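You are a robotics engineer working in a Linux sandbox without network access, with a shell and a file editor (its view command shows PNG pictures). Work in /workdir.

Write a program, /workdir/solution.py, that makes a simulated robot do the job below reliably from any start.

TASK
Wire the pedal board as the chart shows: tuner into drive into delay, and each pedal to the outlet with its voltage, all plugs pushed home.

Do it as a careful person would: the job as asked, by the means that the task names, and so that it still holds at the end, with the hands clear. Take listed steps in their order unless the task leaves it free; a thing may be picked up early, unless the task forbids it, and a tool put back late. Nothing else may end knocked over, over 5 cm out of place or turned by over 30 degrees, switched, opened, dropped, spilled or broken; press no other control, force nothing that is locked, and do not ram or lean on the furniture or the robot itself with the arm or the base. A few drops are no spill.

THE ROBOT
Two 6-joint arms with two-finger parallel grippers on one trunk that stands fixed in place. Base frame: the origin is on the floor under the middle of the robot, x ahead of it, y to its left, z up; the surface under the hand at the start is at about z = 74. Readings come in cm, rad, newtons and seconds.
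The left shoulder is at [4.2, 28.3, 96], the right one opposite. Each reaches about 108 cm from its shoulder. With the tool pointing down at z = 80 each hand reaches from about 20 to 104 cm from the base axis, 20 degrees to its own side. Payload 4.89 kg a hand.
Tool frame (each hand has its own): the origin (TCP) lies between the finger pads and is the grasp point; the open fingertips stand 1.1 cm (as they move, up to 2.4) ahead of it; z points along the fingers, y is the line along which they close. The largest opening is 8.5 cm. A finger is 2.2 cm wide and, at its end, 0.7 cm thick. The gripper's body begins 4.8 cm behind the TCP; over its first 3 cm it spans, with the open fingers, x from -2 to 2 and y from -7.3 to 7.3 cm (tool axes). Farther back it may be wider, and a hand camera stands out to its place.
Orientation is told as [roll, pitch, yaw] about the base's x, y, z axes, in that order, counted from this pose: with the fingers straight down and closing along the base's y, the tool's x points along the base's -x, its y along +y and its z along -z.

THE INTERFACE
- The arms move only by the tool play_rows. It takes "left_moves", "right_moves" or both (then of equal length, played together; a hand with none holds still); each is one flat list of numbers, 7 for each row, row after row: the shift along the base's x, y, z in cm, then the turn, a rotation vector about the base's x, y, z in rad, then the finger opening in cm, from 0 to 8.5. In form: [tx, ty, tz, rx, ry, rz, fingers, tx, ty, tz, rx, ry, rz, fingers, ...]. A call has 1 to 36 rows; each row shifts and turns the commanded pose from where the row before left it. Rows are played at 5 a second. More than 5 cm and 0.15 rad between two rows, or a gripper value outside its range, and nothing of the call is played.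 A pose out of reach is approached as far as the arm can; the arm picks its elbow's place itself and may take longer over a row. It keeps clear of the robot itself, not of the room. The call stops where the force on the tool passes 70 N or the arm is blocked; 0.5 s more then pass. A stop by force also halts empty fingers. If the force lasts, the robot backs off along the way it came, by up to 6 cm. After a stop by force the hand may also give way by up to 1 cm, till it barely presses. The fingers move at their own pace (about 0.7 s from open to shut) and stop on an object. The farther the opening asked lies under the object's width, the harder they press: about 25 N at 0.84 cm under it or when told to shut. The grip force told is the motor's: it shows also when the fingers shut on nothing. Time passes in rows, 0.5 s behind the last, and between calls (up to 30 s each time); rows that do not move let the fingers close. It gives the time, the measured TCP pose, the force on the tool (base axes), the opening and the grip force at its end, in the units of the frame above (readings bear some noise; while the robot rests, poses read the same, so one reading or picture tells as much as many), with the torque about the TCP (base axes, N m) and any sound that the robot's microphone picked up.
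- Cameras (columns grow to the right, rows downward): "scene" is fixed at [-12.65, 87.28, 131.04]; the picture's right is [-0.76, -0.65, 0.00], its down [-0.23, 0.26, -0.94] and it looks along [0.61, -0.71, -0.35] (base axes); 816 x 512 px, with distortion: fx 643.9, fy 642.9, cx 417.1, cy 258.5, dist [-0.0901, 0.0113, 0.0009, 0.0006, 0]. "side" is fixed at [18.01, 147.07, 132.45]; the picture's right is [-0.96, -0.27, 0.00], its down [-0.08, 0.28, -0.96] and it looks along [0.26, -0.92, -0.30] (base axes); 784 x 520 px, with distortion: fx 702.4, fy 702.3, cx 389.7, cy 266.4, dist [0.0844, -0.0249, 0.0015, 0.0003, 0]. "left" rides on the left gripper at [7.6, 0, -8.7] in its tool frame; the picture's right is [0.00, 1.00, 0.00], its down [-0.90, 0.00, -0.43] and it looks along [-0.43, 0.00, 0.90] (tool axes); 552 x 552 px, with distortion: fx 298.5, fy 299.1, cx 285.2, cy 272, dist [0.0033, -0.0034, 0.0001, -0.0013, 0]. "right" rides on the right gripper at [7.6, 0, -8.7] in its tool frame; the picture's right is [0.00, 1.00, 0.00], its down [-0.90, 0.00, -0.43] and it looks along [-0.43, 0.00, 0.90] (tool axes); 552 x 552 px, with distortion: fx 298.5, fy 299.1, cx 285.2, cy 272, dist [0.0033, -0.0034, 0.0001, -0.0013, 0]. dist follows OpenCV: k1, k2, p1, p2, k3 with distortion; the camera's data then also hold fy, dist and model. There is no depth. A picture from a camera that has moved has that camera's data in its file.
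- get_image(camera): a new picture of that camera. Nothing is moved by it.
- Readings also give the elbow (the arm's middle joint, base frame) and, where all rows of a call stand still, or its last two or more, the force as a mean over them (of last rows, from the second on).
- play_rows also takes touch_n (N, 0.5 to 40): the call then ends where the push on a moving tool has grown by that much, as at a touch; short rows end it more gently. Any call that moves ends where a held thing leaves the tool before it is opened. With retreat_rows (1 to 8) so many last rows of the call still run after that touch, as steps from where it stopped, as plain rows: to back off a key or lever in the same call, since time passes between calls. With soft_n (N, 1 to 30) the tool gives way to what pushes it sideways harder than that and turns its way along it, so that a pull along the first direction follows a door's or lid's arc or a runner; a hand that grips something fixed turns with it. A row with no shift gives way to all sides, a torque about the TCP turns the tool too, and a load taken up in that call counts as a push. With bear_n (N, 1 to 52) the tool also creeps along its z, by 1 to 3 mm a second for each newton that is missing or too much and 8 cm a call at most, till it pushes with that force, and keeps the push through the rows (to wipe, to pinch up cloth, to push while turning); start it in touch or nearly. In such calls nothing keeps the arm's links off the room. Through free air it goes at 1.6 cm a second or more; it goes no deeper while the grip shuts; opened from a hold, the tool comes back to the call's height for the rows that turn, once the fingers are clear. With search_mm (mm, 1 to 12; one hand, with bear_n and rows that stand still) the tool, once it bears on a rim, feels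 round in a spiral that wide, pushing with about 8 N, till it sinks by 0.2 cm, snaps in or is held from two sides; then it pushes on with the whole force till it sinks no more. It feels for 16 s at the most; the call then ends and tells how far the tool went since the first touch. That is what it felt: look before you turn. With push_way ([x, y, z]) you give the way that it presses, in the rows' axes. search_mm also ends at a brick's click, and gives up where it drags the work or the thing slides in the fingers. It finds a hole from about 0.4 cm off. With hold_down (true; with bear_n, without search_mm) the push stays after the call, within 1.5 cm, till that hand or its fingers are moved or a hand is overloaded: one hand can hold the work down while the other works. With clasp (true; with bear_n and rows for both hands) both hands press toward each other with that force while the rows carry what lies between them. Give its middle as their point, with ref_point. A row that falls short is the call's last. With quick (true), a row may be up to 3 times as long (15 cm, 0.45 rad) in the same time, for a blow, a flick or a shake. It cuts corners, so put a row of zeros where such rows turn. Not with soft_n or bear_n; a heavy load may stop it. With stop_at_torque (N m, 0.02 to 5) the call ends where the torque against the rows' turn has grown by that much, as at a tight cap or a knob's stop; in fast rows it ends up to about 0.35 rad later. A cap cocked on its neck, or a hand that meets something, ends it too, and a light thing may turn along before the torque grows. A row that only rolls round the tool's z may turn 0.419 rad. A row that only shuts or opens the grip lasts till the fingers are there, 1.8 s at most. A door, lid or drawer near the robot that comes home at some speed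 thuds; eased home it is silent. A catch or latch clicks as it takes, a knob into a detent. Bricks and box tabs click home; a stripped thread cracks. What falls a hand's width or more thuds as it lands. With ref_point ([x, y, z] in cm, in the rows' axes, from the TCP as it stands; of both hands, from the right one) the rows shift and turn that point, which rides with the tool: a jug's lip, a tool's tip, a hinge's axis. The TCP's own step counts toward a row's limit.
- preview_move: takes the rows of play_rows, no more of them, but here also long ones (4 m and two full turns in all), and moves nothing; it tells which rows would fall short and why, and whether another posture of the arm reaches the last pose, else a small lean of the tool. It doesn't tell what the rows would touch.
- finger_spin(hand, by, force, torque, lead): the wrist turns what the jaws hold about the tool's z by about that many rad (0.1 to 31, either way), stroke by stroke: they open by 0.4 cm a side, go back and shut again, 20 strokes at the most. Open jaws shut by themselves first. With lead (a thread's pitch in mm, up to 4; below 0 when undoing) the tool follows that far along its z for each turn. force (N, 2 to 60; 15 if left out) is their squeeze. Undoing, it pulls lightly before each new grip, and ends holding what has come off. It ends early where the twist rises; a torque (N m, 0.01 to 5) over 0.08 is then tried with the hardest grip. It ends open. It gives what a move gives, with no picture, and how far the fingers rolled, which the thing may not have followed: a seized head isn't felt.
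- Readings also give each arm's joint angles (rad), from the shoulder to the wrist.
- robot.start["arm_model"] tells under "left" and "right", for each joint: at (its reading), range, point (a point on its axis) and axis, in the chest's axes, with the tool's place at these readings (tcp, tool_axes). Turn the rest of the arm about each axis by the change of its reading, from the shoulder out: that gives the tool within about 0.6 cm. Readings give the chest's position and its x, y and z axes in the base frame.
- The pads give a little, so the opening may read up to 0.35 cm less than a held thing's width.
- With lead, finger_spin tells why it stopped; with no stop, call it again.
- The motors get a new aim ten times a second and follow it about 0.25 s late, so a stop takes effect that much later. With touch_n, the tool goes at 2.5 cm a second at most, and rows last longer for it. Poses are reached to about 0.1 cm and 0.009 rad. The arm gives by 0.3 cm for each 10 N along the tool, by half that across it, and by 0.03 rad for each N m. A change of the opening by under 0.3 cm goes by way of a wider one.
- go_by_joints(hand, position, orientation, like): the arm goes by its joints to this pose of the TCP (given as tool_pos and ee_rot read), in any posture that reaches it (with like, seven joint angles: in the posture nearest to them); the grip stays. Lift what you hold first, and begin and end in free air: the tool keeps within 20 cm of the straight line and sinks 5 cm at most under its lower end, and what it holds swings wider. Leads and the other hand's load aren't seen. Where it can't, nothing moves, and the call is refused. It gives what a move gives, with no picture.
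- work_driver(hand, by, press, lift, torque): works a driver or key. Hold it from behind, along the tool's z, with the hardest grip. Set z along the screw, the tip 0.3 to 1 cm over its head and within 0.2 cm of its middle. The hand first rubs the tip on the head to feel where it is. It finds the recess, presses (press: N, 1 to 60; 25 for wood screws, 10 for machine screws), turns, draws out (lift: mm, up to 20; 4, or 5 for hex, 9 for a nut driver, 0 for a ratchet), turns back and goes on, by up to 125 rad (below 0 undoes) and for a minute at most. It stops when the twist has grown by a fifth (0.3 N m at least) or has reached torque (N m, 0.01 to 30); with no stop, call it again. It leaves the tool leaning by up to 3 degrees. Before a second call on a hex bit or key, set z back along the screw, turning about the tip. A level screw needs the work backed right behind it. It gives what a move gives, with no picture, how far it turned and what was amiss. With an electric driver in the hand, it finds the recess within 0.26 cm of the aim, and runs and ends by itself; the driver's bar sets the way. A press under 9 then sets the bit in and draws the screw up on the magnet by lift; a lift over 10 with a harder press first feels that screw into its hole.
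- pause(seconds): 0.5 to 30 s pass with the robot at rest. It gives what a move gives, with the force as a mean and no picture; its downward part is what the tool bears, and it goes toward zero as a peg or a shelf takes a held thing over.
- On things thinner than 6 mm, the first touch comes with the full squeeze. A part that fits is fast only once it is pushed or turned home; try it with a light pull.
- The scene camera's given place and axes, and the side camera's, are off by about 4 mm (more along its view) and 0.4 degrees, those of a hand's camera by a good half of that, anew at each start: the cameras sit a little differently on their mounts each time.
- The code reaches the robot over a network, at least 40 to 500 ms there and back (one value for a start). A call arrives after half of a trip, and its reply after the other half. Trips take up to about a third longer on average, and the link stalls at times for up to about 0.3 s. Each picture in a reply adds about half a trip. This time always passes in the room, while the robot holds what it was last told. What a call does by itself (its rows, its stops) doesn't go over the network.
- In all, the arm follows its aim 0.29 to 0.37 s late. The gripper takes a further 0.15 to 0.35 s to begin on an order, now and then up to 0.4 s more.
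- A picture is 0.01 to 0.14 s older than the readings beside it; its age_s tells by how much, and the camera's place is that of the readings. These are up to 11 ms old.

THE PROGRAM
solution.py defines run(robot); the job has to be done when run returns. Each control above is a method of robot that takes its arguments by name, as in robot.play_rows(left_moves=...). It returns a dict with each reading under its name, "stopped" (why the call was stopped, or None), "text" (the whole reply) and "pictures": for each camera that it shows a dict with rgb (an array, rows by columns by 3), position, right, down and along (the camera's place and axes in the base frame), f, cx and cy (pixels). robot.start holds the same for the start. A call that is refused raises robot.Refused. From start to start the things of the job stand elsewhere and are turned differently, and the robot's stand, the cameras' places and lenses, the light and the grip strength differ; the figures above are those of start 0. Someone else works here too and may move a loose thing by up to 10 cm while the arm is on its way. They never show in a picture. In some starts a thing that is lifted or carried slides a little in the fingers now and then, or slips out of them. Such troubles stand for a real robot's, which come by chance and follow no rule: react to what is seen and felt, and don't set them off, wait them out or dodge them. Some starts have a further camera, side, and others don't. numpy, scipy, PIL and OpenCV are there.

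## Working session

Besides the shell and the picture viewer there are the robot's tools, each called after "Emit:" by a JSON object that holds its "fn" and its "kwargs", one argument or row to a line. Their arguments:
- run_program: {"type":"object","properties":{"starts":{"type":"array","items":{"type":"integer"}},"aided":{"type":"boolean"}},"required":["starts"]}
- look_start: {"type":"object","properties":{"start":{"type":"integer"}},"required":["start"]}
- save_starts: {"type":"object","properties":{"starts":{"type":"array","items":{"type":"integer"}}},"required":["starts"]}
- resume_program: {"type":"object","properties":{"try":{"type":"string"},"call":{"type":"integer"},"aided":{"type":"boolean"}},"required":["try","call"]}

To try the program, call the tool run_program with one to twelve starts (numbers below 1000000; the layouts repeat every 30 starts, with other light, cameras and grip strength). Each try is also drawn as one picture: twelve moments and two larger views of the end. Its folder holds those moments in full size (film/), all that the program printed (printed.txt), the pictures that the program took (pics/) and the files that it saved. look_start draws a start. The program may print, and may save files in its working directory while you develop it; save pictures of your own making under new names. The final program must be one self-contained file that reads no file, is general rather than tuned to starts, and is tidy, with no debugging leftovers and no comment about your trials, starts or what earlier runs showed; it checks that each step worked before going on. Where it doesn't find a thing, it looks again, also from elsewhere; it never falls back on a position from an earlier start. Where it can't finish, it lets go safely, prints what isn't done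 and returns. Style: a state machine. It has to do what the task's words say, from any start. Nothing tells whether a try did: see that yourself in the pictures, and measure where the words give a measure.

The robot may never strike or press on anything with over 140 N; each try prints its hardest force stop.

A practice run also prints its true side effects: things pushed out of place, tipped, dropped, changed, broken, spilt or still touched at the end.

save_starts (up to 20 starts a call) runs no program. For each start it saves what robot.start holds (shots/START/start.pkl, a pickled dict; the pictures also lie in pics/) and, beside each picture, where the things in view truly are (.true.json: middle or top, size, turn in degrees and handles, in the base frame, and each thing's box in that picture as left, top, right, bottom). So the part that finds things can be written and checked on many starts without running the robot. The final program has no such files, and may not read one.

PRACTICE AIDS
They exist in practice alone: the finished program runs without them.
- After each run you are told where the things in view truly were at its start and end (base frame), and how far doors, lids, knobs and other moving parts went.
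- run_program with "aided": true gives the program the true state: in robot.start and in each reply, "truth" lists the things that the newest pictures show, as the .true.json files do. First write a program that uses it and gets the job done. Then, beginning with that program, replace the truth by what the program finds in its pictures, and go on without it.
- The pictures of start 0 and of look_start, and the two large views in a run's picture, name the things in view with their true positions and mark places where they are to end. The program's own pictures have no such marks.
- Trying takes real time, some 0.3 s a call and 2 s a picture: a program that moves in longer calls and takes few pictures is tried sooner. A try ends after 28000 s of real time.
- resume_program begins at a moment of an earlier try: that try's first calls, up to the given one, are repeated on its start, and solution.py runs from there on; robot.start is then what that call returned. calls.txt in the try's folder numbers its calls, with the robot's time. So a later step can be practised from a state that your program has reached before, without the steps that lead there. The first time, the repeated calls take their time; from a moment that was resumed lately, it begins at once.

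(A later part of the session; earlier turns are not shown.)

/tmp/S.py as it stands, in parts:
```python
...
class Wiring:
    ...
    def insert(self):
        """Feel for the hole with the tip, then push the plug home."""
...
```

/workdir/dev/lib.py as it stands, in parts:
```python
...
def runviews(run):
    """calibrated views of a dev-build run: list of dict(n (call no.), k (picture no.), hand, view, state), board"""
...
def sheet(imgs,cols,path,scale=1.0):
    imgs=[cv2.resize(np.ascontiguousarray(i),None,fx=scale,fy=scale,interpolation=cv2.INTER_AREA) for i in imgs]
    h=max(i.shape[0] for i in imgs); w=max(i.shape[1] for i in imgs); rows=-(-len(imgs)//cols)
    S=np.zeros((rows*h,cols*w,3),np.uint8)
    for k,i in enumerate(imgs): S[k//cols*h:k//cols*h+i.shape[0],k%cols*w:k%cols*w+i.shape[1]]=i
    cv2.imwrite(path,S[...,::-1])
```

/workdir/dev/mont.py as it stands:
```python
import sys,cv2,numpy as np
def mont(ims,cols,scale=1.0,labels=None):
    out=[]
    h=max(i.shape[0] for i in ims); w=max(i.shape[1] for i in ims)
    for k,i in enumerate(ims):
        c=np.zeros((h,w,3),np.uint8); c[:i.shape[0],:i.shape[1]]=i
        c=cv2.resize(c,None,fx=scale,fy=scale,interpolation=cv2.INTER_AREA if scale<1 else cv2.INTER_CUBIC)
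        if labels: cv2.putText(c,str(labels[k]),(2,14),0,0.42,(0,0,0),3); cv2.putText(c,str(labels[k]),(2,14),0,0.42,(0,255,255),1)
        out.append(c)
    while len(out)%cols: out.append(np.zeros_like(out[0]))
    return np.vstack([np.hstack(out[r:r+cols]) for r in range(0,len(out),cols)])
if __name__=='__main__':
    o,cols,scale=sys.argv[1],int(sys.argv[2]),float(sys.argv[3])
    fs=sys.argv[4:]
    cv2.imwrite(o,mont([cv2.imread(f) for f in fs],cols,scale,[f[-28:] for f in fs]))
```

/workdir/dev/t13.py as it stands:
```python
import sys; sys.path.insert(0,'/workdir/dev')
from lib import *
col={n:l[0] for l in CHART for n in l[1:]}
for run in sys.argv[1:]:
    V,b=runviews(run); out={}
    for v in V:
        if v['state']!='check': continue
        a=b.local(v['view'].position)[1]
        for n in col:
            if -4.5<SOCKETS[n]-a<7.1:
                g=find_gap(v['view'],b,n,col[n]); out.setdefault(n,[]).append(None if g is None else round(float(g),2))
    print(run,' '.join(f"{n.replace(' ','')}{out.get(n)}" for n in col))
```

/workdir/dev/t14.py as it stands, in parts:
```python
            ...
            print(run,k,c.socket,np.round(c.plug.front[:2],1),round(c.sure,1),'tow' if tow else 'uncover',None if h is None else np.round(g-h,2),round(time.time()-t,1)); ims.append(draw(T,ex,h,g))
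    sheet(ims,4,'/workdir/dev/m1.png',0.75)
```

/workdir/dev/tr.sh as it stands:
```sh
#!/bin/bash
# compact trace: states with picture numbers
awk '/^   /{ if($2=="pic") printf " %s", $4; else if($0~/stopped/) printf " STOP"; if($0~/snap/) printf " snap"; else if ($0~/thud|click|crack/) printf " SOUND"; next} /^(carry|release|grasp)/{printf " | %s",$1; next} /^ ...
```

View /workdir/dev/m2.png

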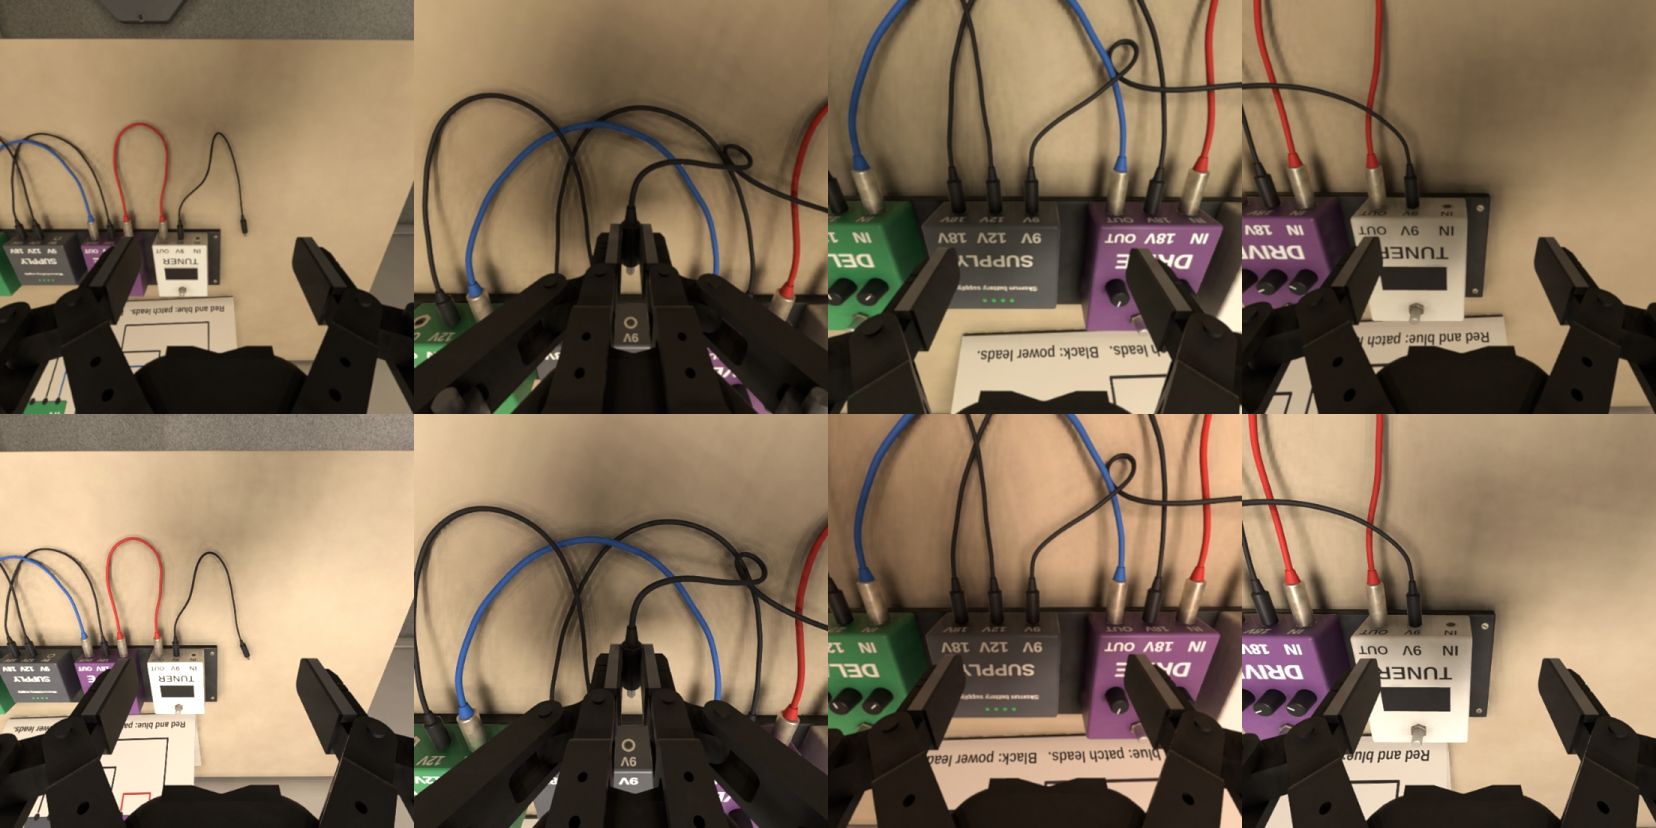

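Emit:
{"fn": "run_program", "kwargs": {
  "starts": [10,5,6,7,11,13,14,15,16,18]
}}

```text
start 10: the program ran to its end; ended at 551 s after 278 calls; force stops 0; side effects: none; picture: runs/007_start10/film.png
truly, at the start (base frame, cm): red patch lead middle [46.9, 12.0, 74.4]; jack plug middle [56.6, 21.0, 74.7], turned -68.0 degrees; jack plug middle [59.5, 11.2, 74.7], turned -69.0 degrees; blue patch lead middle [41.8, -0.7, 74.1]; jack plug middle [54.3, 1.9, 74.7], turned -100.0 degrees; jack plug middle [52.7, -7.4, 74.7], turned -100.0 degrees; power lead middle [56.3, 23.7, 74.2]; power plug middle [67.3, 28.3, 74.6], turned -91.0 degrees; power plug middle [67.1, 18.7, 74.6], turned -91.0 degrees; power lead middle [52.5, 4.4, 74.2]; power plug middle [64.2, 6.1, 74.6], turned -105.0 degrees; power plug middle [61.7, -3.1, 74.6], turned -105.0 degrees; power lead middle [54.1, -13.3, 74.2]; power plug middle [66.5, -13.6, 74.6], turned -121.0 degrees; power plug middle [61.5, -21.8, 74.6], turned -121.0 degrees
truly, at the end (base frame, cm): red patch lead middle [59.0, 14.7, 75.8]; jack plug middle [70.7, 18.0, 77.4], turned -90.0 degrees; jack plug middle [70.7, 11.8, 77.4], turned -90.0 degrees; blue patch lead middle [59.8, -3.8, 75.8]; jack plug middle [70.7, 5.8, 77.4], turned -90.0 degrees; jack plug middle [70.7, -13.8, 77.4], turned -90.0 degrees; power lead middle [62.0, 9.1, 76.1]; power plug middle [69.9, 21.0, 77.4], turned -91.0 degrees; power plug middle [70.1, -1.0, 77.4], turned -90.0 degrees; power lead middle [59.7, 0.6, 75.5]; power plug middle [70.1, 8.8, 77.4], turned -90.0 degrees; power plug middle [70.1, -7.0, 77.4], turned -90.0 degrees; power lead middle [59.7, -11.4, 75.7]; power plug middle [70.1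, -4.0, 77.4], turned -90.0 degrees; power plug middle [70.1, -16.8, 77.4], turned -90.0 degrees
All ten plugs are home.
550.9 {'choose': 17, 'grasp': 10, 'insert': 10, 'uncover': 4, 'tow': 5}

start 5: the program ran to its end; ended at 391 s after 192 calls; force stops 0; side effects: none; picture: runs/007_start5/film.png
truly, at the start (base frame, cm): red patch lead middle [49.2, 10.4, 74.3]; jack plug middle [61.8, 12.2, 74.7], turned -103.0 degrees; jack plug middle [59.6, 2.9, 74.7], turned -103.0 degrees; blue patch lead middle [55.1, -8.1, 74.4]; jack plug middle [67.9, -7.9, 74.7], turned -110.0 degrees; jack plug middle [64.5, -16.9, 74.7], turned -111.0 degrees; power lead middle [60.0, 36.0, 74.2]; power plug middle [71.9, 35.8, 74.6], turned -115.0 degrees; power plug middle [67.8, 27.1, 74.6], turned -115.0 degrees; power lead middle [58.2, -7.7, 74.2]; power plug middle [69.0, -2.6, 74.6], turned -89.0 degrees; power plug middle [69.2, -12.2, 74.6], turned -89.0 degrees; power lead middle [50.1, -27.0, 74.2]; power plug middle [61.6, -24.2, 74.6], turned -100.0 degrees; power plug middle [59.9, -33.6, 74.6], turned -100.0 degrees
truly, at the end (base frame, cm): red patch lead middle [64.0, 14.9, 75.7]; jack plug middle [75.7, 18.0, 77.4], turned -90.0 degrees; jack plug middle [75.7, 11.8, 77.4], turned -90.0 degrees; blue patch lead middle [64.8, -3.8, 75.8]; jack plug middle [75.7, 5.8, 77.4], turned -90.0 degrees; jack plug middle [75.7, -13.8, 77.4], turned -90.0 degrees; power lead middle [65.4, 10.1, 76.2]; power plug middle [75.1, 21.0, 77.4], turned -90.0 degrees; power plug middle [75.1, -1.0, 77.4], turned -90.0 degrees; power lead middle [65.1, -0.5, 75.6]; power plug middle [75.1, 8.8, 77.5], turned -90.0 degrees; power plug middle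 [75.1, -7.0, 77.4], turned -90.0 degrees; power lead middle [64.5, -10.1, 75.7]; power plug middle [75.1, -4.0, 77.4], turned -90.0 degrees; power plug middle [75.1, -16.8, 77.4], turned -90.0 degrees
All ten plugs are home.
391.1 {'choose': 12, 'grasp': 10, 'insert': 10, 'uncover': 1, 'tow': 1}

start 6: the program ran to its end; ended at 378 s after 208 calls; force stops 0; side effects: none; picture: runs/007_start6/film.png
truly, at the start (base frame, cm): red patch lead middle [47.0, -1.0, 74.4]; jack plug middle [59.0, 3.4, 74.7], turned -92.0 degrees; jack plug middle [58.6, -6.2, 74.7], turned -91.0 degrees; blue patch lead middle [46.9, -18.1, 74.5]; jack plug middle [59.7, -17.9, 74.7], turned -111.0 degrees; jack plug middle [56.3, -26.8, 74.7], turned -111.0 degrees; power lead middle [48.1, 22.6, 74.2]; power plug middle [58.5, 28.2, 74.6], turned -85.0 degrees; power plug middle [59.3, 18.7, 74.6], turned -85.0 degrees; power lead middle [48.2, -10.1, 74.2]; power plug middle [57.0, -2.1, 74.6], turned -74.0 degrees; power plug middle [59.9, -11.3, 74.6], turned -72.0 degrees; power lead middle [54.1, -23.2, 74.2]; power plug middle [65.9, -23.0, 74.6], turned -113.0 degrees; power plug middle [62.3, -31.8, 74.6], turned -113.0 degrees
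truly, at the end (base frame, cm): red patch lead middle [59.0, 4.9, 75.7]; jack plug middle [70.7, 8.0, 77.4], turned -90.0 degrees; jack plug middle [70.7, 1.8, 77.4], turned -90.0 degrees; blue patch lead middle [59.8, -14.2, 75.8]; jack plug middle [70.7, -4.2, 77.4], turned -90.0 degrees; jack plug middle [70.7, -23.8, 77.4], turned -90.0 degrees; power lead middle [60.4, 0.0, 76.2]; power plug middle [70.1, 11.0, 77.4], turned -90.0 degrees; power plug middle [70.1, -11.0, 77.4], turned -90.0 degrees; power lead middle [59.8, -9.6, 75.5]; power plug middle [70.1, -1.2, 77.4], turned -90.0 degrees; power plug middle [70.1, -17.0, 77.4], turned -90.0 degrees; power lead middle [59.5, -20.9, 75.5]; power plug middle [70.1, -14.0, 77.3], turned -90.0 degrees; power plug middle [70.1, -26.8, 77.4], turned -90.0 degrees
All ten plugs are home.
377.5 {'choose': 13, 'grasp': 10, 'insert': 10, 'uncover': 2, 'tow': 2}

start 7: the program ran to its end; ended at 463 s after 234 calls; force stops 0; side effects: none; picture: runs/007_start7/film.png
truly, at the start (base frame, cm): red patch lead middle [50.5, 17.1, 74.3]; jack plug middle [62.9, 20.2, 74.7], turned -98.0 degrees; jack plug middle [61.6, 10.7, 74.7], turned -98.0 degrees; blue patch lead middle [57.9, -18.8, 74.3]; jack plug middle [66.4, -9.2, 74.7], turned -64.0 degrees; jack plug middle [70.7, -17.8, 74.7], turned -63.0 degrees; power lead middle [65.3, 36.7, 74.2]; power plug middle [76.0, 42.0, 74.6], turned -88.0 degrees; power plug middle [76.4, 32.4, 74.6], turned -88.0 degrees; power lead middle [58.1, 3.9, 74.2]; power plug middle [69.7, 6.6, 74.6], turned -101.0 degrees; power plug middle [67.9, -2.8, 74.6], turned -101.0 degrees; power lead middle [63.9, -34.7, 74.2]; power plug middle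 [72.3, -26.3, 74.6], turned -69.0 degrees; power plug middle [75.8, -35.3, 74.6], turned -69.0 degrees
truly, at the end (base frame, cm): red patch lead middle [64.0, 14.9, 75.8]; jack plug middle [75.7, 18.0, 77.4], turned -90.0 degrees; jack plug middle [75.7, 11.8, 77.4], turned -90.0 degrees; blue patch lead middle [64.8, -4.3, 75.7]; jack plug middle [75.7, 5.8, 77.4], turned -90.0 degrees; jack plug middle [75.7, -13.8, 77.4], turned -90.0 degrees; power lead middle [67.9, 8.7, 77.2]; power plug middle [75.1, 21.0, 77.4], turned -90.0 degrees; power plug middle [75.1, -1.0, 77.4], turned 88.0 degrees; power lead middle [64.8, 0.5, 75.5]; power plug middle [75.1, 8.8, 77.4], turned -90.0 degrees; power plug middle [75.1, -7.0, 77.4], turned -90.0 degrees; power lead middle [64.5, -10.6, 75.7]; power plug middle [75.1, -4.0, 77.4], turned -90.0 degrees; power plug middle [75.1, -16.8, 77.4], turned -90.0 degrees
All ten plugs are home.
463.3 {'choose': 15, 'grasp': 10, 'insert': 10, 'uncover': 4, 'tow': 3}

start 11: the program ran to its end; ended at 1035 s after 394 calls; force stops 0; side effects: none; picture: runs/007_start11/film.png
truly, at the start (base frame, cm): red patch lead middle [51.4, 15.1, 74.3]; jack plug middle [61.9, 22.3, 74.7], turned -77.0 degrees; jack plug middle [64.0, 12.9, 74.7], turned -77.0 degrees; blue patch lead middle [55.3, -6.8, 74.4]; jack plug middle [65.0, 1.5, 74.7], turned -72.0 degrees; jack plug middle [68.0, -7.7, 74.7], turned -72.0 degrees; power lead middle [71.2, 33.9, 74.2]; power plug middle [77.1, 44.2, 74.6], turned -54.0 degrees; power plug middle [82.8, 36.5, 74.6], turned -54.0 degrees; power lead middle [53.0, -0.2, 74.2]; power plug middle [62.8, 6.4, 74.6], turned -79.0 degrees; power plug middle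 [64.6, -3.0, 74.6], turned -79.0 degrees; power lead middle [55.5, -19.5, 74.2]; power plug middle [66.2, -14.4, 74.6], turned -88.0 degrees; power plug middle [66.5, -24.0, 74.6], turned -88.0 degrees
truly, at the end (base frame, cm): red patch lead middle [64.2, 13.0, 75.9]; jack plug middle [75.7, 18.0, 77.4], turned -90.0 degrees; jack plug middle [75.7, 11.8, 77.4], turned -90.0 degrees; blue patch lead middle [64.8, -4.1, 75.9]; jack plug middle [75.7, 5.8, 77.4], turned -90.0 degrees; jack plug middle [75.7, -13.8, 77.4], turned -90.0 degrees; power lead middle [68.1, 11.9, 76.9]; power plug middle [75.1, 21.0, 77.4], turned -90.0 degrees; power plug middle [75.1, -1.0, 77.4], turned -89.0 degrees; power lead middle [64.8, 0.3, 75.6]; power plug middle [75.1, 8.8, 77.4], turned -90.0 degrees; power plug middle [75.1, -7.0, 77.4], turned -90.0 degrees; power lead middle [64.5, -10.6, 75.7]; power plug middle [75.1, -4.0, 77.4], turned -90.0 degrees; power plug middle [75.1, -16.8, 77.4], turned -90.0 degrees
All ten plugs are home.
1035.0 {'choose': 31, 'grasp': 10, 'insert': 10, 'uncover': 1, 'tow': 20}

start 13: the program ran to its end; ended at 408 s after 222 calls; force stops 0; side effects: none; picture: runs/007_start13/film.png
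truly, at the start (base frame, cm): red patch lead middle [66.0, 17.1, 74.4]; jack plug middle [78.2, 20.8, 74.7], turned -95.0 degrees; jack plug middle [77.4, 11.2, 74.7], turned -95.0 degrees; blue patch lead middle [62.9, -16.2, 74.4]; jack plug middle [73.9, -9.7, 74.7], turned -81.0 degrees; jack plug middle [75.3, -19.1, 74.7], turned -82.0 degrees; power lead middle [66.6, 33.4, 74.2]; power plug middle [77.4, 38.1, 74.6], turned -90.0 degrees; power plug middle [77.4, 28.5, 74.6], turned -90.0 degrees; power lead middle [65.6, 9.6, 74.2]; power plug middle [76.4, 14.5, 74.6], turned -89.0 degrees; power plug middle [76.5, 4.9, 74.6], turned -89.0 degrees; power lead middle [68.2, -25.2, 74.2]; power plug middle [80.1, -25.5, 74.6], turned -115.0 degrees; power plug middle [75.9, -34.2, 74.6], turned -115.0 degrees
truly, at the end (base frame, cm): red patch lead middle [74.2, 13.4, 75.7]; jack plug middle [85.7, 18.0, 77.4], turned -90.0 degrees; jack plug middle [85.7, 11.8, 77.4], turned -90.0 degrees; blue patch lead middle [74.9, -3.9, 75.7]; jack plug middle [85.7, 5.8, 77.4], turned -90.0 degrees; jack plug middle [85.7, -13.8, 77.4], turned -90.0 degrees; power lead middle [75.4, 10.0, 76.2]; power plug middle [85.1, 21.0, 77.4], turned -90.0 degrees; power plug middle [85.1, -1.0, 77.4], turned -90.0 degrees; power lead middle [74.9, 1.9, 75.8]; power plug middle [85.1, 8.8, 77.4], turned -90.0 degrees; power plug middle [85.1, -7.0, 77.4], turned -90.0 degrees; power lead middle [74.5, -10.6, 75.6]; power plug middle [85.1, -4.0, 77.4], turned -90.0 degrees; power plug middle [85.1, -16.8, 77.4], turned -90.0 degrees
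All ten plugs are home.
407.8 {'choose': 14, 'grasp': 11, 'insert': 10, 'uncover': 2, 'tow': 2, 'set_down': 1}

start 14: the program ran to its end; ended at 368 s after 192 calls; force stops 0; side effects: none; picture: runs/007_start14/film.png
truly, at the start (base frame, cm): red patch lead middle [53.5, 6.8, 74.4]; jack plug middle [65.7, 10.6, 74.7], turned -95.0 degrees; jack plug middle [64.9, 1.1, 74.7], turned -95.0 degrees; blue patch lead middle [62.2, -17.2, 74.3]; jack plug middle [71.7, -8.6, 74.7], turned -70.0 degrees; jack plug middle [75.0, -17.7, 74.7], turned -70.0 degrees; power lead middle [65.0, 35.2, 74.2]; power plug middle [76.9, 35.4, 74.6], turned -113.0 degrees; power plug middle [73.2, 26.5, 74.6], turned -113.0 degrees; power lead middle [58.1, 2.5, 74.2]; power plug middle [69.2, 6.6, 74.6], turned -93.0 degrees; power plug middle [68.7, -3.0, 74.6], turned -93.0 degrees; power lead middle [59.6, -31.7, 74.2]; power plug middle [70.3, -26.6, 74.6], turned -89.0 degrees; power plug middle [70.5, -36.2, 74.6], turned -89.0 degrees
truly, at the end (base frame, cm): red patch lead middle [69.0, 14.9, 75.7]; jack plug middle [80.7, 18.0, 77.4], turned -90.0 degrees; jack plug middle [80.7, 11.8, 77.4], turned -90.0 degrees; blue patch lead middle [69.8, -3.9, 75.8]; jack plug middle [80.7, 5.8, 77.4], turned -90.0 degrees; jack plug middle [80.7, -13.8, 77.4], turned -90.0 degrees; power lead middle [70.4, 10.1, 76.3]; power plug middle [80.1, 21.0, 77.4], turned -90.0 degrees; power plug middle [80.1, -1.0, 77.4], turned -90.0 degrees; power lead middle [69.8, 0.3, 75.6]; power plug middle [80.1, 8.8, 77.4], turned -90.0 degrees; power plug middle [80.1, -7.0, 77.4], turned -90.0 degrees; power lead middle [69.5, -10.2, 75.7]; power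 plug middle [80.1, -4.0, 77.4], turned -90.0 degrees; power plug middle [80.1, -16.8, 77.4], turned -90.0 degrees
All ten plugs are home.
368.4 {'choose': 12, 'grasp': 10, 'insert': 10, 'uncover': 1, 'tow': 1}

start 15: the program ran to its end; ended at 376 s after 206 calls; force stops 0; side effects: none; picture: runs/007_start15/film.png
truly, at the start (base frame, cm): red patch lead middle [46.3, 15.0, 74.4]; jack plug middle [56.7, 21.2, 74.7], turned -85.0 degrees; jack plug middle [59.3, 11.9, 74.7], turned -82.0 degrees; blue patch lead middle [43.3, -19.9, 74.3]; jack plug middle [51.5, -10.1, 74.7], turned -62.0 degrees; jack plug middle [56.1, -18.5, 74.7], turned -62.0 degrees; power lead middle [52.6, 40.1, 74.2]; power plug middle [64.4, 39.5, 74.6], turned -116.0 degrees; power plug middle [60.2, 31.0, 74.6], turned -116.0 degrees; power lead middle [47.5, 13.2, 74.2]; power plug middle [59.1, 17.0, 74.6], turned -96.0 degrees; power plug middle [57.5, 7.3, 74.6], turned -88.0 degrees; power lead middle [54.4, -27.6, 74.2]; power plug middle [66.3, -26.9, 74.6], turned -110.0 degrees; power plug middle [62.9, -35.9, 74.6], turned -110.0 degrees
truly, at the end (base frame, cm): red patch lead middle [54.2, 13.5, 75.7]; jack plug middle [65.7, 18.0, 77.4], turned -90.0 degrees; jack plug middle [65.7, 11.8, 77.4], turned -90.0 degrees; blue patch lead middle [55.2, -2.5, 76.2]; jack plug middle [65.7, 5.8, 77.4], turned -90.0 degrees; jack plug middle [65.7, -13.8, 77.4], turned -90.0 degrees; power lead middle [55.4, 10.1, 76.2]; power plug middle [65.1, 21.0, 77.4], turned -90.0 degrees; power plug middle [65.1, -1.0, 77.4], turned -90.0 degrees; power lead middle [54.9, 2.1, 76.0]; power plug middle [65.1, 8.8, 77.4], turned -90.0 degrees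; power plug middle [65.1, -7.0, 77.4], turned -90.0 degrees; power lead middle [56.5, -8.5, 76.7]; power plug middle [65.1, -4.0, 77.4], turned -90.0 degrees; power plug middle [65.1, -16.8, 77.4], turned -90.0 degrees
All ten plugs are home.
376.4 {'choose': 13, 'grasp': 10, 'insert': 10, 'uncover': 2, 'tow': 2}

start 16: the program ran to its end; ended at 427 s after 212 calls; force stops 0; side effects: none; picture: runs/007_start16/film.png
truly, at the start (base frame, cm): red patch lead middle [44.9, 18.5, 74.3]; jack plug middle [57.6, 19.9, 74.7], turned -106.0 degrees; jack plug middle [55.0, 10.6, 74.7], turned -106.0 degrees; blue patch lead middle [52.6, -9.3, 74.3]; jack plug middle [65.3, -8.4, 74.7], turned -108.0 degrees; jack plug middle [62.4, -17.5, 74.7], turned -108.0 degrees; power lead middle [63.8, 36.5, 74.2]; power plug middle [72.7, 44.4, 74.6], turned -72.0 degrees; power plug middle [75.6, 35.3, 74.6], turned -72.0 degrees; power lead middle [56.0, 0.9, 74.2]; power plug middle [66.8, 5.9, 74.6], turned -89.0 degrees; power plug middle [66.9, -3.7, 74.6], turned -89.0 degrees; power lead middle [58.6, -30.6, 74.2]; power plug middle [69.9, -26.9, 74.6], turned -96.0 degrees; power plug middle [68.9, -36.5, 74.6], turned -96.0 degrees
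truly, at the end (base frame, cm): red patch lead middle [59.4, 12.1, 75.9]; jack plug middle [70.7, 18.0, 77.4], turned -90.0 degrees; jack plug middle [70.7, 11.8, 77.4], turned -90.0 degrees; blue patch lead middle [59.8, -3.9, 75.8]; jack plug middle [70.7, 5.8, 77.4], turned -90.0 degrees; jack plug middle [70.7, -13.8, 77.4], turned -90.0 degrees; power lead middle [62.4, 11.6, 76.9]; power plug middle [70.1, 21.0, 77.4], turned -90.0 degrees; power plug middle [70.1, -1.0, 77.4], turned 90.0 degrees; power lead middle [60.0, 0.8, 75.4]; power plug middle [70.1, 8.8, 77.4], turned -90.0 degrees; power plug middle [70.1, -7.0, 77.4], turned -90.0 degrees; power lead middle [62.8, -8.1, 76.7]; power plug middle [70.1, -4.0, 77.4], turned -91.0 degrees; power plug middle [70.1, -16.8, 77.4], turned -90.0 degrees
All ten plugs are home.
426.4 {'choose': 13, 'grasp': 10, 'insert': 10, 'uncover': 2, 'tow': 2}

start 18: the program ran to its end; ended at 349 s after 180 calls; force stops 0; side effects: none; picture: runs/007_start18/film.png
truly, at the start (base frame, cm): red patch lead middle [60.3, 7.8, 74.3]; jack plug middle [69.7, 16.5, 74.7], turned -69.0 degrees; jack plug middle [73.2, 7.6, 74.7], turned -69.0 degrees; blue patch lead middle [61.0, -17.4, 74.3]; jack plug middle [72.3, -11.5, 74.7], turned -84.0 degrees; jack plug middle [73.3, -21.0, 74.7], turned -84.0 degrees; power lead middle [67.8, 33.2, 74.2]; power plug middle [79.1, 37.1, 74.6], turned -95.0 degrees; power plug middle [78.3, 27.6, 74.6], turned -95.0 degrees; power lead middle [64.1, -2.3, 74.2]; power plug middle [74.7, 3.1, 74.6], turned -87.0 degrees; power plug middle [75.3, -6.5, 74.6], turned -87.0 degrees; power lead middle [59.2, -35.2, 74.2]; power plug middle [70.5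, -31.8, 74.6], turned -97.0 degrees; power plug middle [69.3, -41.4, 74.6], turned -97.0 degrees
truly, at the end (base frame, cm): red patch lead middle [69.0, 9.7, 75.7]; jack plug middle [80.7, 13.0, 77.4], turned -90.0 degrees; jack plug middle [80.7, 6.8, 77.4], turned -90.0 degrees; blue patch lead middle [69.8, -8.9, 75.8]; jack plug middle [80.7, 0.8, 77.4], turned -90.0 degrees; jack plug middle [80.7, -18.8, 77.4], turned -90.0 degrees; power lead middle [70.4, 5.1, 76.3]; power plug middle [80.1, 16.0, 77.4], turned -90.0 degrees; power plug middle [80.1, -6.0, 77.4], turned -90.0 degrees; power lead middle [69.8, -4.5, 75.4]; power plug middle [80.1, 3.8, 77.4], turned -90.0 degrees; power plug middle [80.1, -12.0, 77.4], turned -90.0 degrees; power lead middle [69.5, -15.2, 75.7]; power plug middle [80.1, -9.0, 77.4], turned -90.0 degrees; power plug middle [80.1, -21.8, 77.4], turned -90.0 degrees
All ten plugs are home.
348.7 {'choose': 11, 'grasp': 10, 'insert': 10}
```

```bash
cd /workdir; dev/tr.sh 007_start10 | tail -7; dev/tr.sh 007_start11 | tail -26 | cut -c1-150; dev/tr.sh 007_start13 | grep -A1 set_down | cut -c1-330; OMP_NUM_THREADS=1 python3 dev/t13.py 007_start10 007_start7; tail -32 runs/007_start10/trace.txt | head -20 | cut -c1-120
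```

```text
choose t=304.2  #45 | inspect  supply 12V black [ 60.6 -14.2] yaw -0.23 sc 0.90 sure 3.2 #46 | grasp | carry #47 | insert seat [0.13 0.11 0.01] drop 2.12 snap | release | ## supply 12V: home
choose t=329.6  #48 #49 | inspect  tuner 9V black [68.8 28.3] yaw 0.00 sc 1.03 sure 1.0 #50 | grasp | carry #51 | insert drop 1.91 snap | release | ## tuner 9V: home
choose t=359.9  #52 | inspect  supply 9V black [67.6 18.7] yaw -0.03 sc 0.84 sure 2.9 #53 | uncover | tow #54 STOP STOP
choose t=386.0  #55 #56 #57 #58 #59 #60 #61 | tow #62
choose t=451.7  #63 #64 #65 #66 | tow #67 STOP
choose t=501.8  #68 | inspect  supply 9V black [49.4 11.5] yaw -2.16 sc 1.05 sure 2.3 #69 | grasp | carry #70 | insert seat [-0.16 -0.04  0.01] drop 1.96 snap | release | ## supply 9V: home
choose t=537.9  | check t=537.9  #71 #72 #73 #74 | finish t=547.6  | ## All ten plugs are home.
choose t=177.7  #27 | inspect  drive 18V black [64.2 7.3] yaw 0.44 sc 1.00 sure 3.1 #28 | grasp | carry #29 | insert drop 1.94 snap | release | ## dri
choose t=208.5  #30 | inspect  delay 12V black [ 67.8 -23.9] yaw 0.03 sc 1.01 sure 1.0 #31 | grasp | carry #32 | insert drop 1.91 snap | release | ## 
choose t=237.7  #33 | inspect  supply 12V black [ 67.6 -14.4] yaw -0.15 sc 0.99 sure 2.9 #34 | uncover | tow #35
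choose t=260.4  #36 | inspect  supply 12V black [ 66.7 -15.4] yaw -0.18 sc 1.00 sure 2.7 #37 | grasp | carry #38 | insert drop 1.90 snap | release | #
choose t=287.2  #39 #40 #41 #42 | inspect  tuner 9V black [78.3 45.1] yaw 0.66 sc 0.95 sure 0.3 #43 | grasp | carry #44 | insert drop 1.90 snap | rele
choose t=329.2  #45 #46 #47 #48 | tow
choose t=342.7  #49 #50 #51 #52 #53 #54 #55 | tow
choose t=374.0  #56 #57 #58 #59 | tow
choose t=390.6  #60 #61 #62 #63 | tow
choose t=408.5  #64 #65 #66 #67 #68 #69 #70 | tow
choose t=455.4  #71 #72 #73 #74 | tow
choose t=482.5  #75 #76 #77 #78 | tow
choose t=511.1  #79 #80 #81 #82 #83 #84 #85 | tow
choose t=559.5  #86 #87 #88 #89 | tow
choose t=587.2  #90 #91 #92 #93 | tow
choose t=615.7  #94 #95 #96 #97 #98 #99 #100 | tow
choose t=660.3  #101 #102 #103 #104 | tow
choose t=685.6  #105 #106 #107 #108 | tow
choose t=714.1  #109 #110 #111 #112 #113 #114 #115 | tow
choose t=763.6  #116 #117 #118 #119 | tow
choose t=791.0  #120 #121 #122 #123 | tow
choose t=820.3  #124 #125 #126 #127 #128 #129 #130 | tow
choose t=874.2  #131 #132 #133 #134 | tow
choose t=906.9  #135 #136 #137 #138 | tow
choose t=940.5  #139 #140 #141 #142 #143 | inspect  supply 9V black [84.1 36.5] yaw 0.62 sc 0.99 sure 2.8 #144 | grasp | carry #145 | insert drop 1.92
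choose t=1019.1  | check t=1019.1  #146 #147 #148 #149 | finish t=1032.2  | ## All ten plugs are home.
choose t=168.0  #28 #29 | inspect  drive 18V black [ 81.3 -26.5] yaw -0.45 sc 0.96 sure 1.0 #30 | grasp | carry | set_down t=186.6 drive 18V black [ 81.4 -26.2] yaw -0.45 sc 1.05 sure 1.0
choose t=194.8  #31 #32 | inspect  supply 18V black [74.9 7.5] yaw 0.03 sc 0.91 sure 1.0 #33 | grasp | carry #34 | insert drop 1.91 snap | release | ## supply 18V: home
007_start10 tunerout[-0.03] drivein[0.0] driveout[0.0] delayin[0.0] drive18V[-0.01] supply18V[0.02] supply12V[-0.01] delay12V[-0.01] tuner9V[0.08] supply9V[-0.04]
007_start7 tunerout[-0.03] drivein[-0.03] driveout[-0.03] delayin[0.0] drive18V[-0.01] supply18V[0.02] supply12V[-0.04] delay12V[-0.01] tuner9V[-0.04] supply9V[-0.04]
inspect t=504.1 supply 9V black [49.4 11.5] yaw -2.16 sc 1.05 sure 2.3
   257 l [49.07, 11.08, 87.03] -2.16 F[-0.2, -1.0, -0.2] w8.46  
   258 pic left #69 
grasp t=514.0 supply 9V black [49.4 11.5] yaw -2.17 sc 1.05 sure 2.3
   259 l [50.37, 12.79, 82.81] -2.17 F[0.14, 0.06, -0.2] w1.87  
   260 l [50.31, 12.72, 76.52] -2.17 F[-0.29, 0.04, 0.04] w1.87  
   261 l [50.31, 12.71, 76.49] -2.17 F[0.2, 0.4, 2.7] w1.2  
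carry t=523.2 supply 9V black [49.4 11.5] yaw -2.17 sc 1.05 sure 2.3
   262 l [60.97, -1.08, 82.0] 0.00 F[-0.4, 0.7, -0.5] w1.2  
   263 pic left #70 
insert t=528.1 supply 9V black [49.4 11.5] yaw -2.17 sc 1.05 sure 2.3 seat [-0.16 -0.04  0.01] drop 1.96
   264 l [67.59, -1.2, 79.21] 0.00 F[0.4, 0.1, -0.6] w1.2  
   265 l [69.51, -1.0, 79.3] -0.00 F[-3.68, -0.46, 0.58] w1.1  
   266 l [70.16, -1.0, 79.32] -0.00 F[-16.32, -0.37, -0.72] w1.1 snap 
release t=534.1 supply 9V black [49.4 11.5] yaw -2.17 sc 1.05 sure 2.3
   267 l [70.13, -1.0, 79.3] -0.00 F[-0.6, -2.5, -4.2] w1.1  
   268 l [70.13, -1.01, 79.31] -0.00 F[-0.27, 0.0, -0.19] w1.95  
   269 l [70.39, -0.98, 84.28] -0.00 F[0.0, 1.0, 0.2] w1.95  
## supply 9V: home
choose t=537.9 
```

```bash
cd /workdir && OMP_NUM_THREADS=1 python3 - <<'E'
import sys; sys.path.insert(0,'/workdir/dev')
from lib import *
ims=[]
for run,ks in (('007_start10',(54,55,62,63,67,68)),('007_start11',(39,40,45,46,139,143)),('007_start13',(28,29,31))):
    V,b=runviews(run)
    for k in ks:
        i=V[k-1]['view'].rgb[:400].copy(); cv2.putText(i,f"{run[9:]} #{k} {V[k-1]['state']}",(5,392),0,0.7,(0,255,0),2); ims.append(i)
sheet(ims,4,'/workdir/dev/m1.png',0.85)
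E
awk '/^tow t=3[67]/,/^inspect t=504/' runs/007_start10/trace.txt | grep -v 'w8\.\|pic' | cut -c1-125; awk '/^carry t=18/,/^choose/' runs/007_start13/trace.txt | cut -c1-120|head -3
```

```text
tow t=365.6 supply 9V black [67.6 18.7] yaw -0.03 sc 0.84 sure 2.9
   211 l [52.42, 19.08, 82.75] -0.55 F[-0.1, -0.13, -0.26] w1.19  
   212 l [52.43, 19.22, 76.44] -0.55 F[-2.0, 1.52, 5.57] w1.19  stopped in row 16 (left hand): the force on the tool changed 
   213 l [52.43, 19.22, 76.43] -0.55 F[0.36, -0.24, 0.03] w0.27  
   214 l [48.27, 26.48, 76.79] -0.24 F[3.4, 0.0, -0.1] w0.27  stopped in row 21 (left hand): the force on the tool changed by
   215 l [48.42, 26.44, 76.85] -0.24 F[1.1, -0.63, 0.1] w1.47  
   216 l [48.42, 26.5, 83.93] -0.23 F[2.2, -0.3, -0.4] w1.47  
choose t=386.0 
tow t=423.5 supply 9V black [50.  54.5] yaw 1.98 sc 0.00 sure 0.0
   233 l [59.41, 36.65, 82.91] -1.20 F[0.05, 0.42, 0.12] w1.21  
   234 l [59.43, 36.53, 76.42] -1.20 F[-2.06, 0.2, 4.46] w1.21  
   235 l [59.46, 36.53, 76.41] -1.20 F[-1.1, 0.08, 5.06] w0.28  
   236 l [59.27, 25.53, 76.61] -1.20 F[0.8, -0.3, 0.4] w0.28  
   237 l [59.27, 25.54, 76.61] -1.20 F[-0.16, 0.05, 0.16] w1.49  
   238 l [59.14, 25.61, 83.87] -1.20 F[-0.2, -0.8, 0.2] w1.49  
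choose t=451.7 
tow t=473.6 supply 9V black [36.6 36.3] yaw 2.82 sc 0.00 sure 0.0
   249 l [55.09, 29.32, 83.08] -0.92 F[-0.01, 0.43, -0.22] w1.25  
   250 l [55.25, 29.24, 76.43] -0.92 F[-1.31, 1.17, 4.3] w1.25  stopped in row 16 (left hand): the force on the tool changed 
   251 l [55.25, 29.24, 76.43] -0.92 F[0.11, -0.03, 0.23] w0.26  
   252 l [62.97, 22.42, 76.71] -0.92 F[0.3, -0.6, 0.2] w0.26  
   253 l [62.97, 22.42, 76.71] -0.92 F[-1.4, 0.1, 0.1] w1.46  
   254 l [62.96, 22.63, 84.06] -0.92 F[-1.1, 0.3, 1.2] w1.46  
choose t=501.8 
inspect t=504.1 supply 9V black [49.4 11.5] yaw -2.16 sc 1.05 sure 2.3
carry t=185.0 drive 18V black [ 81.4 -26.2] yaw -0.45 sc 1.05 sure 1.0
   105 r [79.76, -25.6, 81.85] -0.45 F[-0.3, 0.3, 0.3] w1.14  
set_down t=186.6 drive 18V black [ 81.4 -26.2] yaw -0.45 sc 1.05 sure 1.0
```

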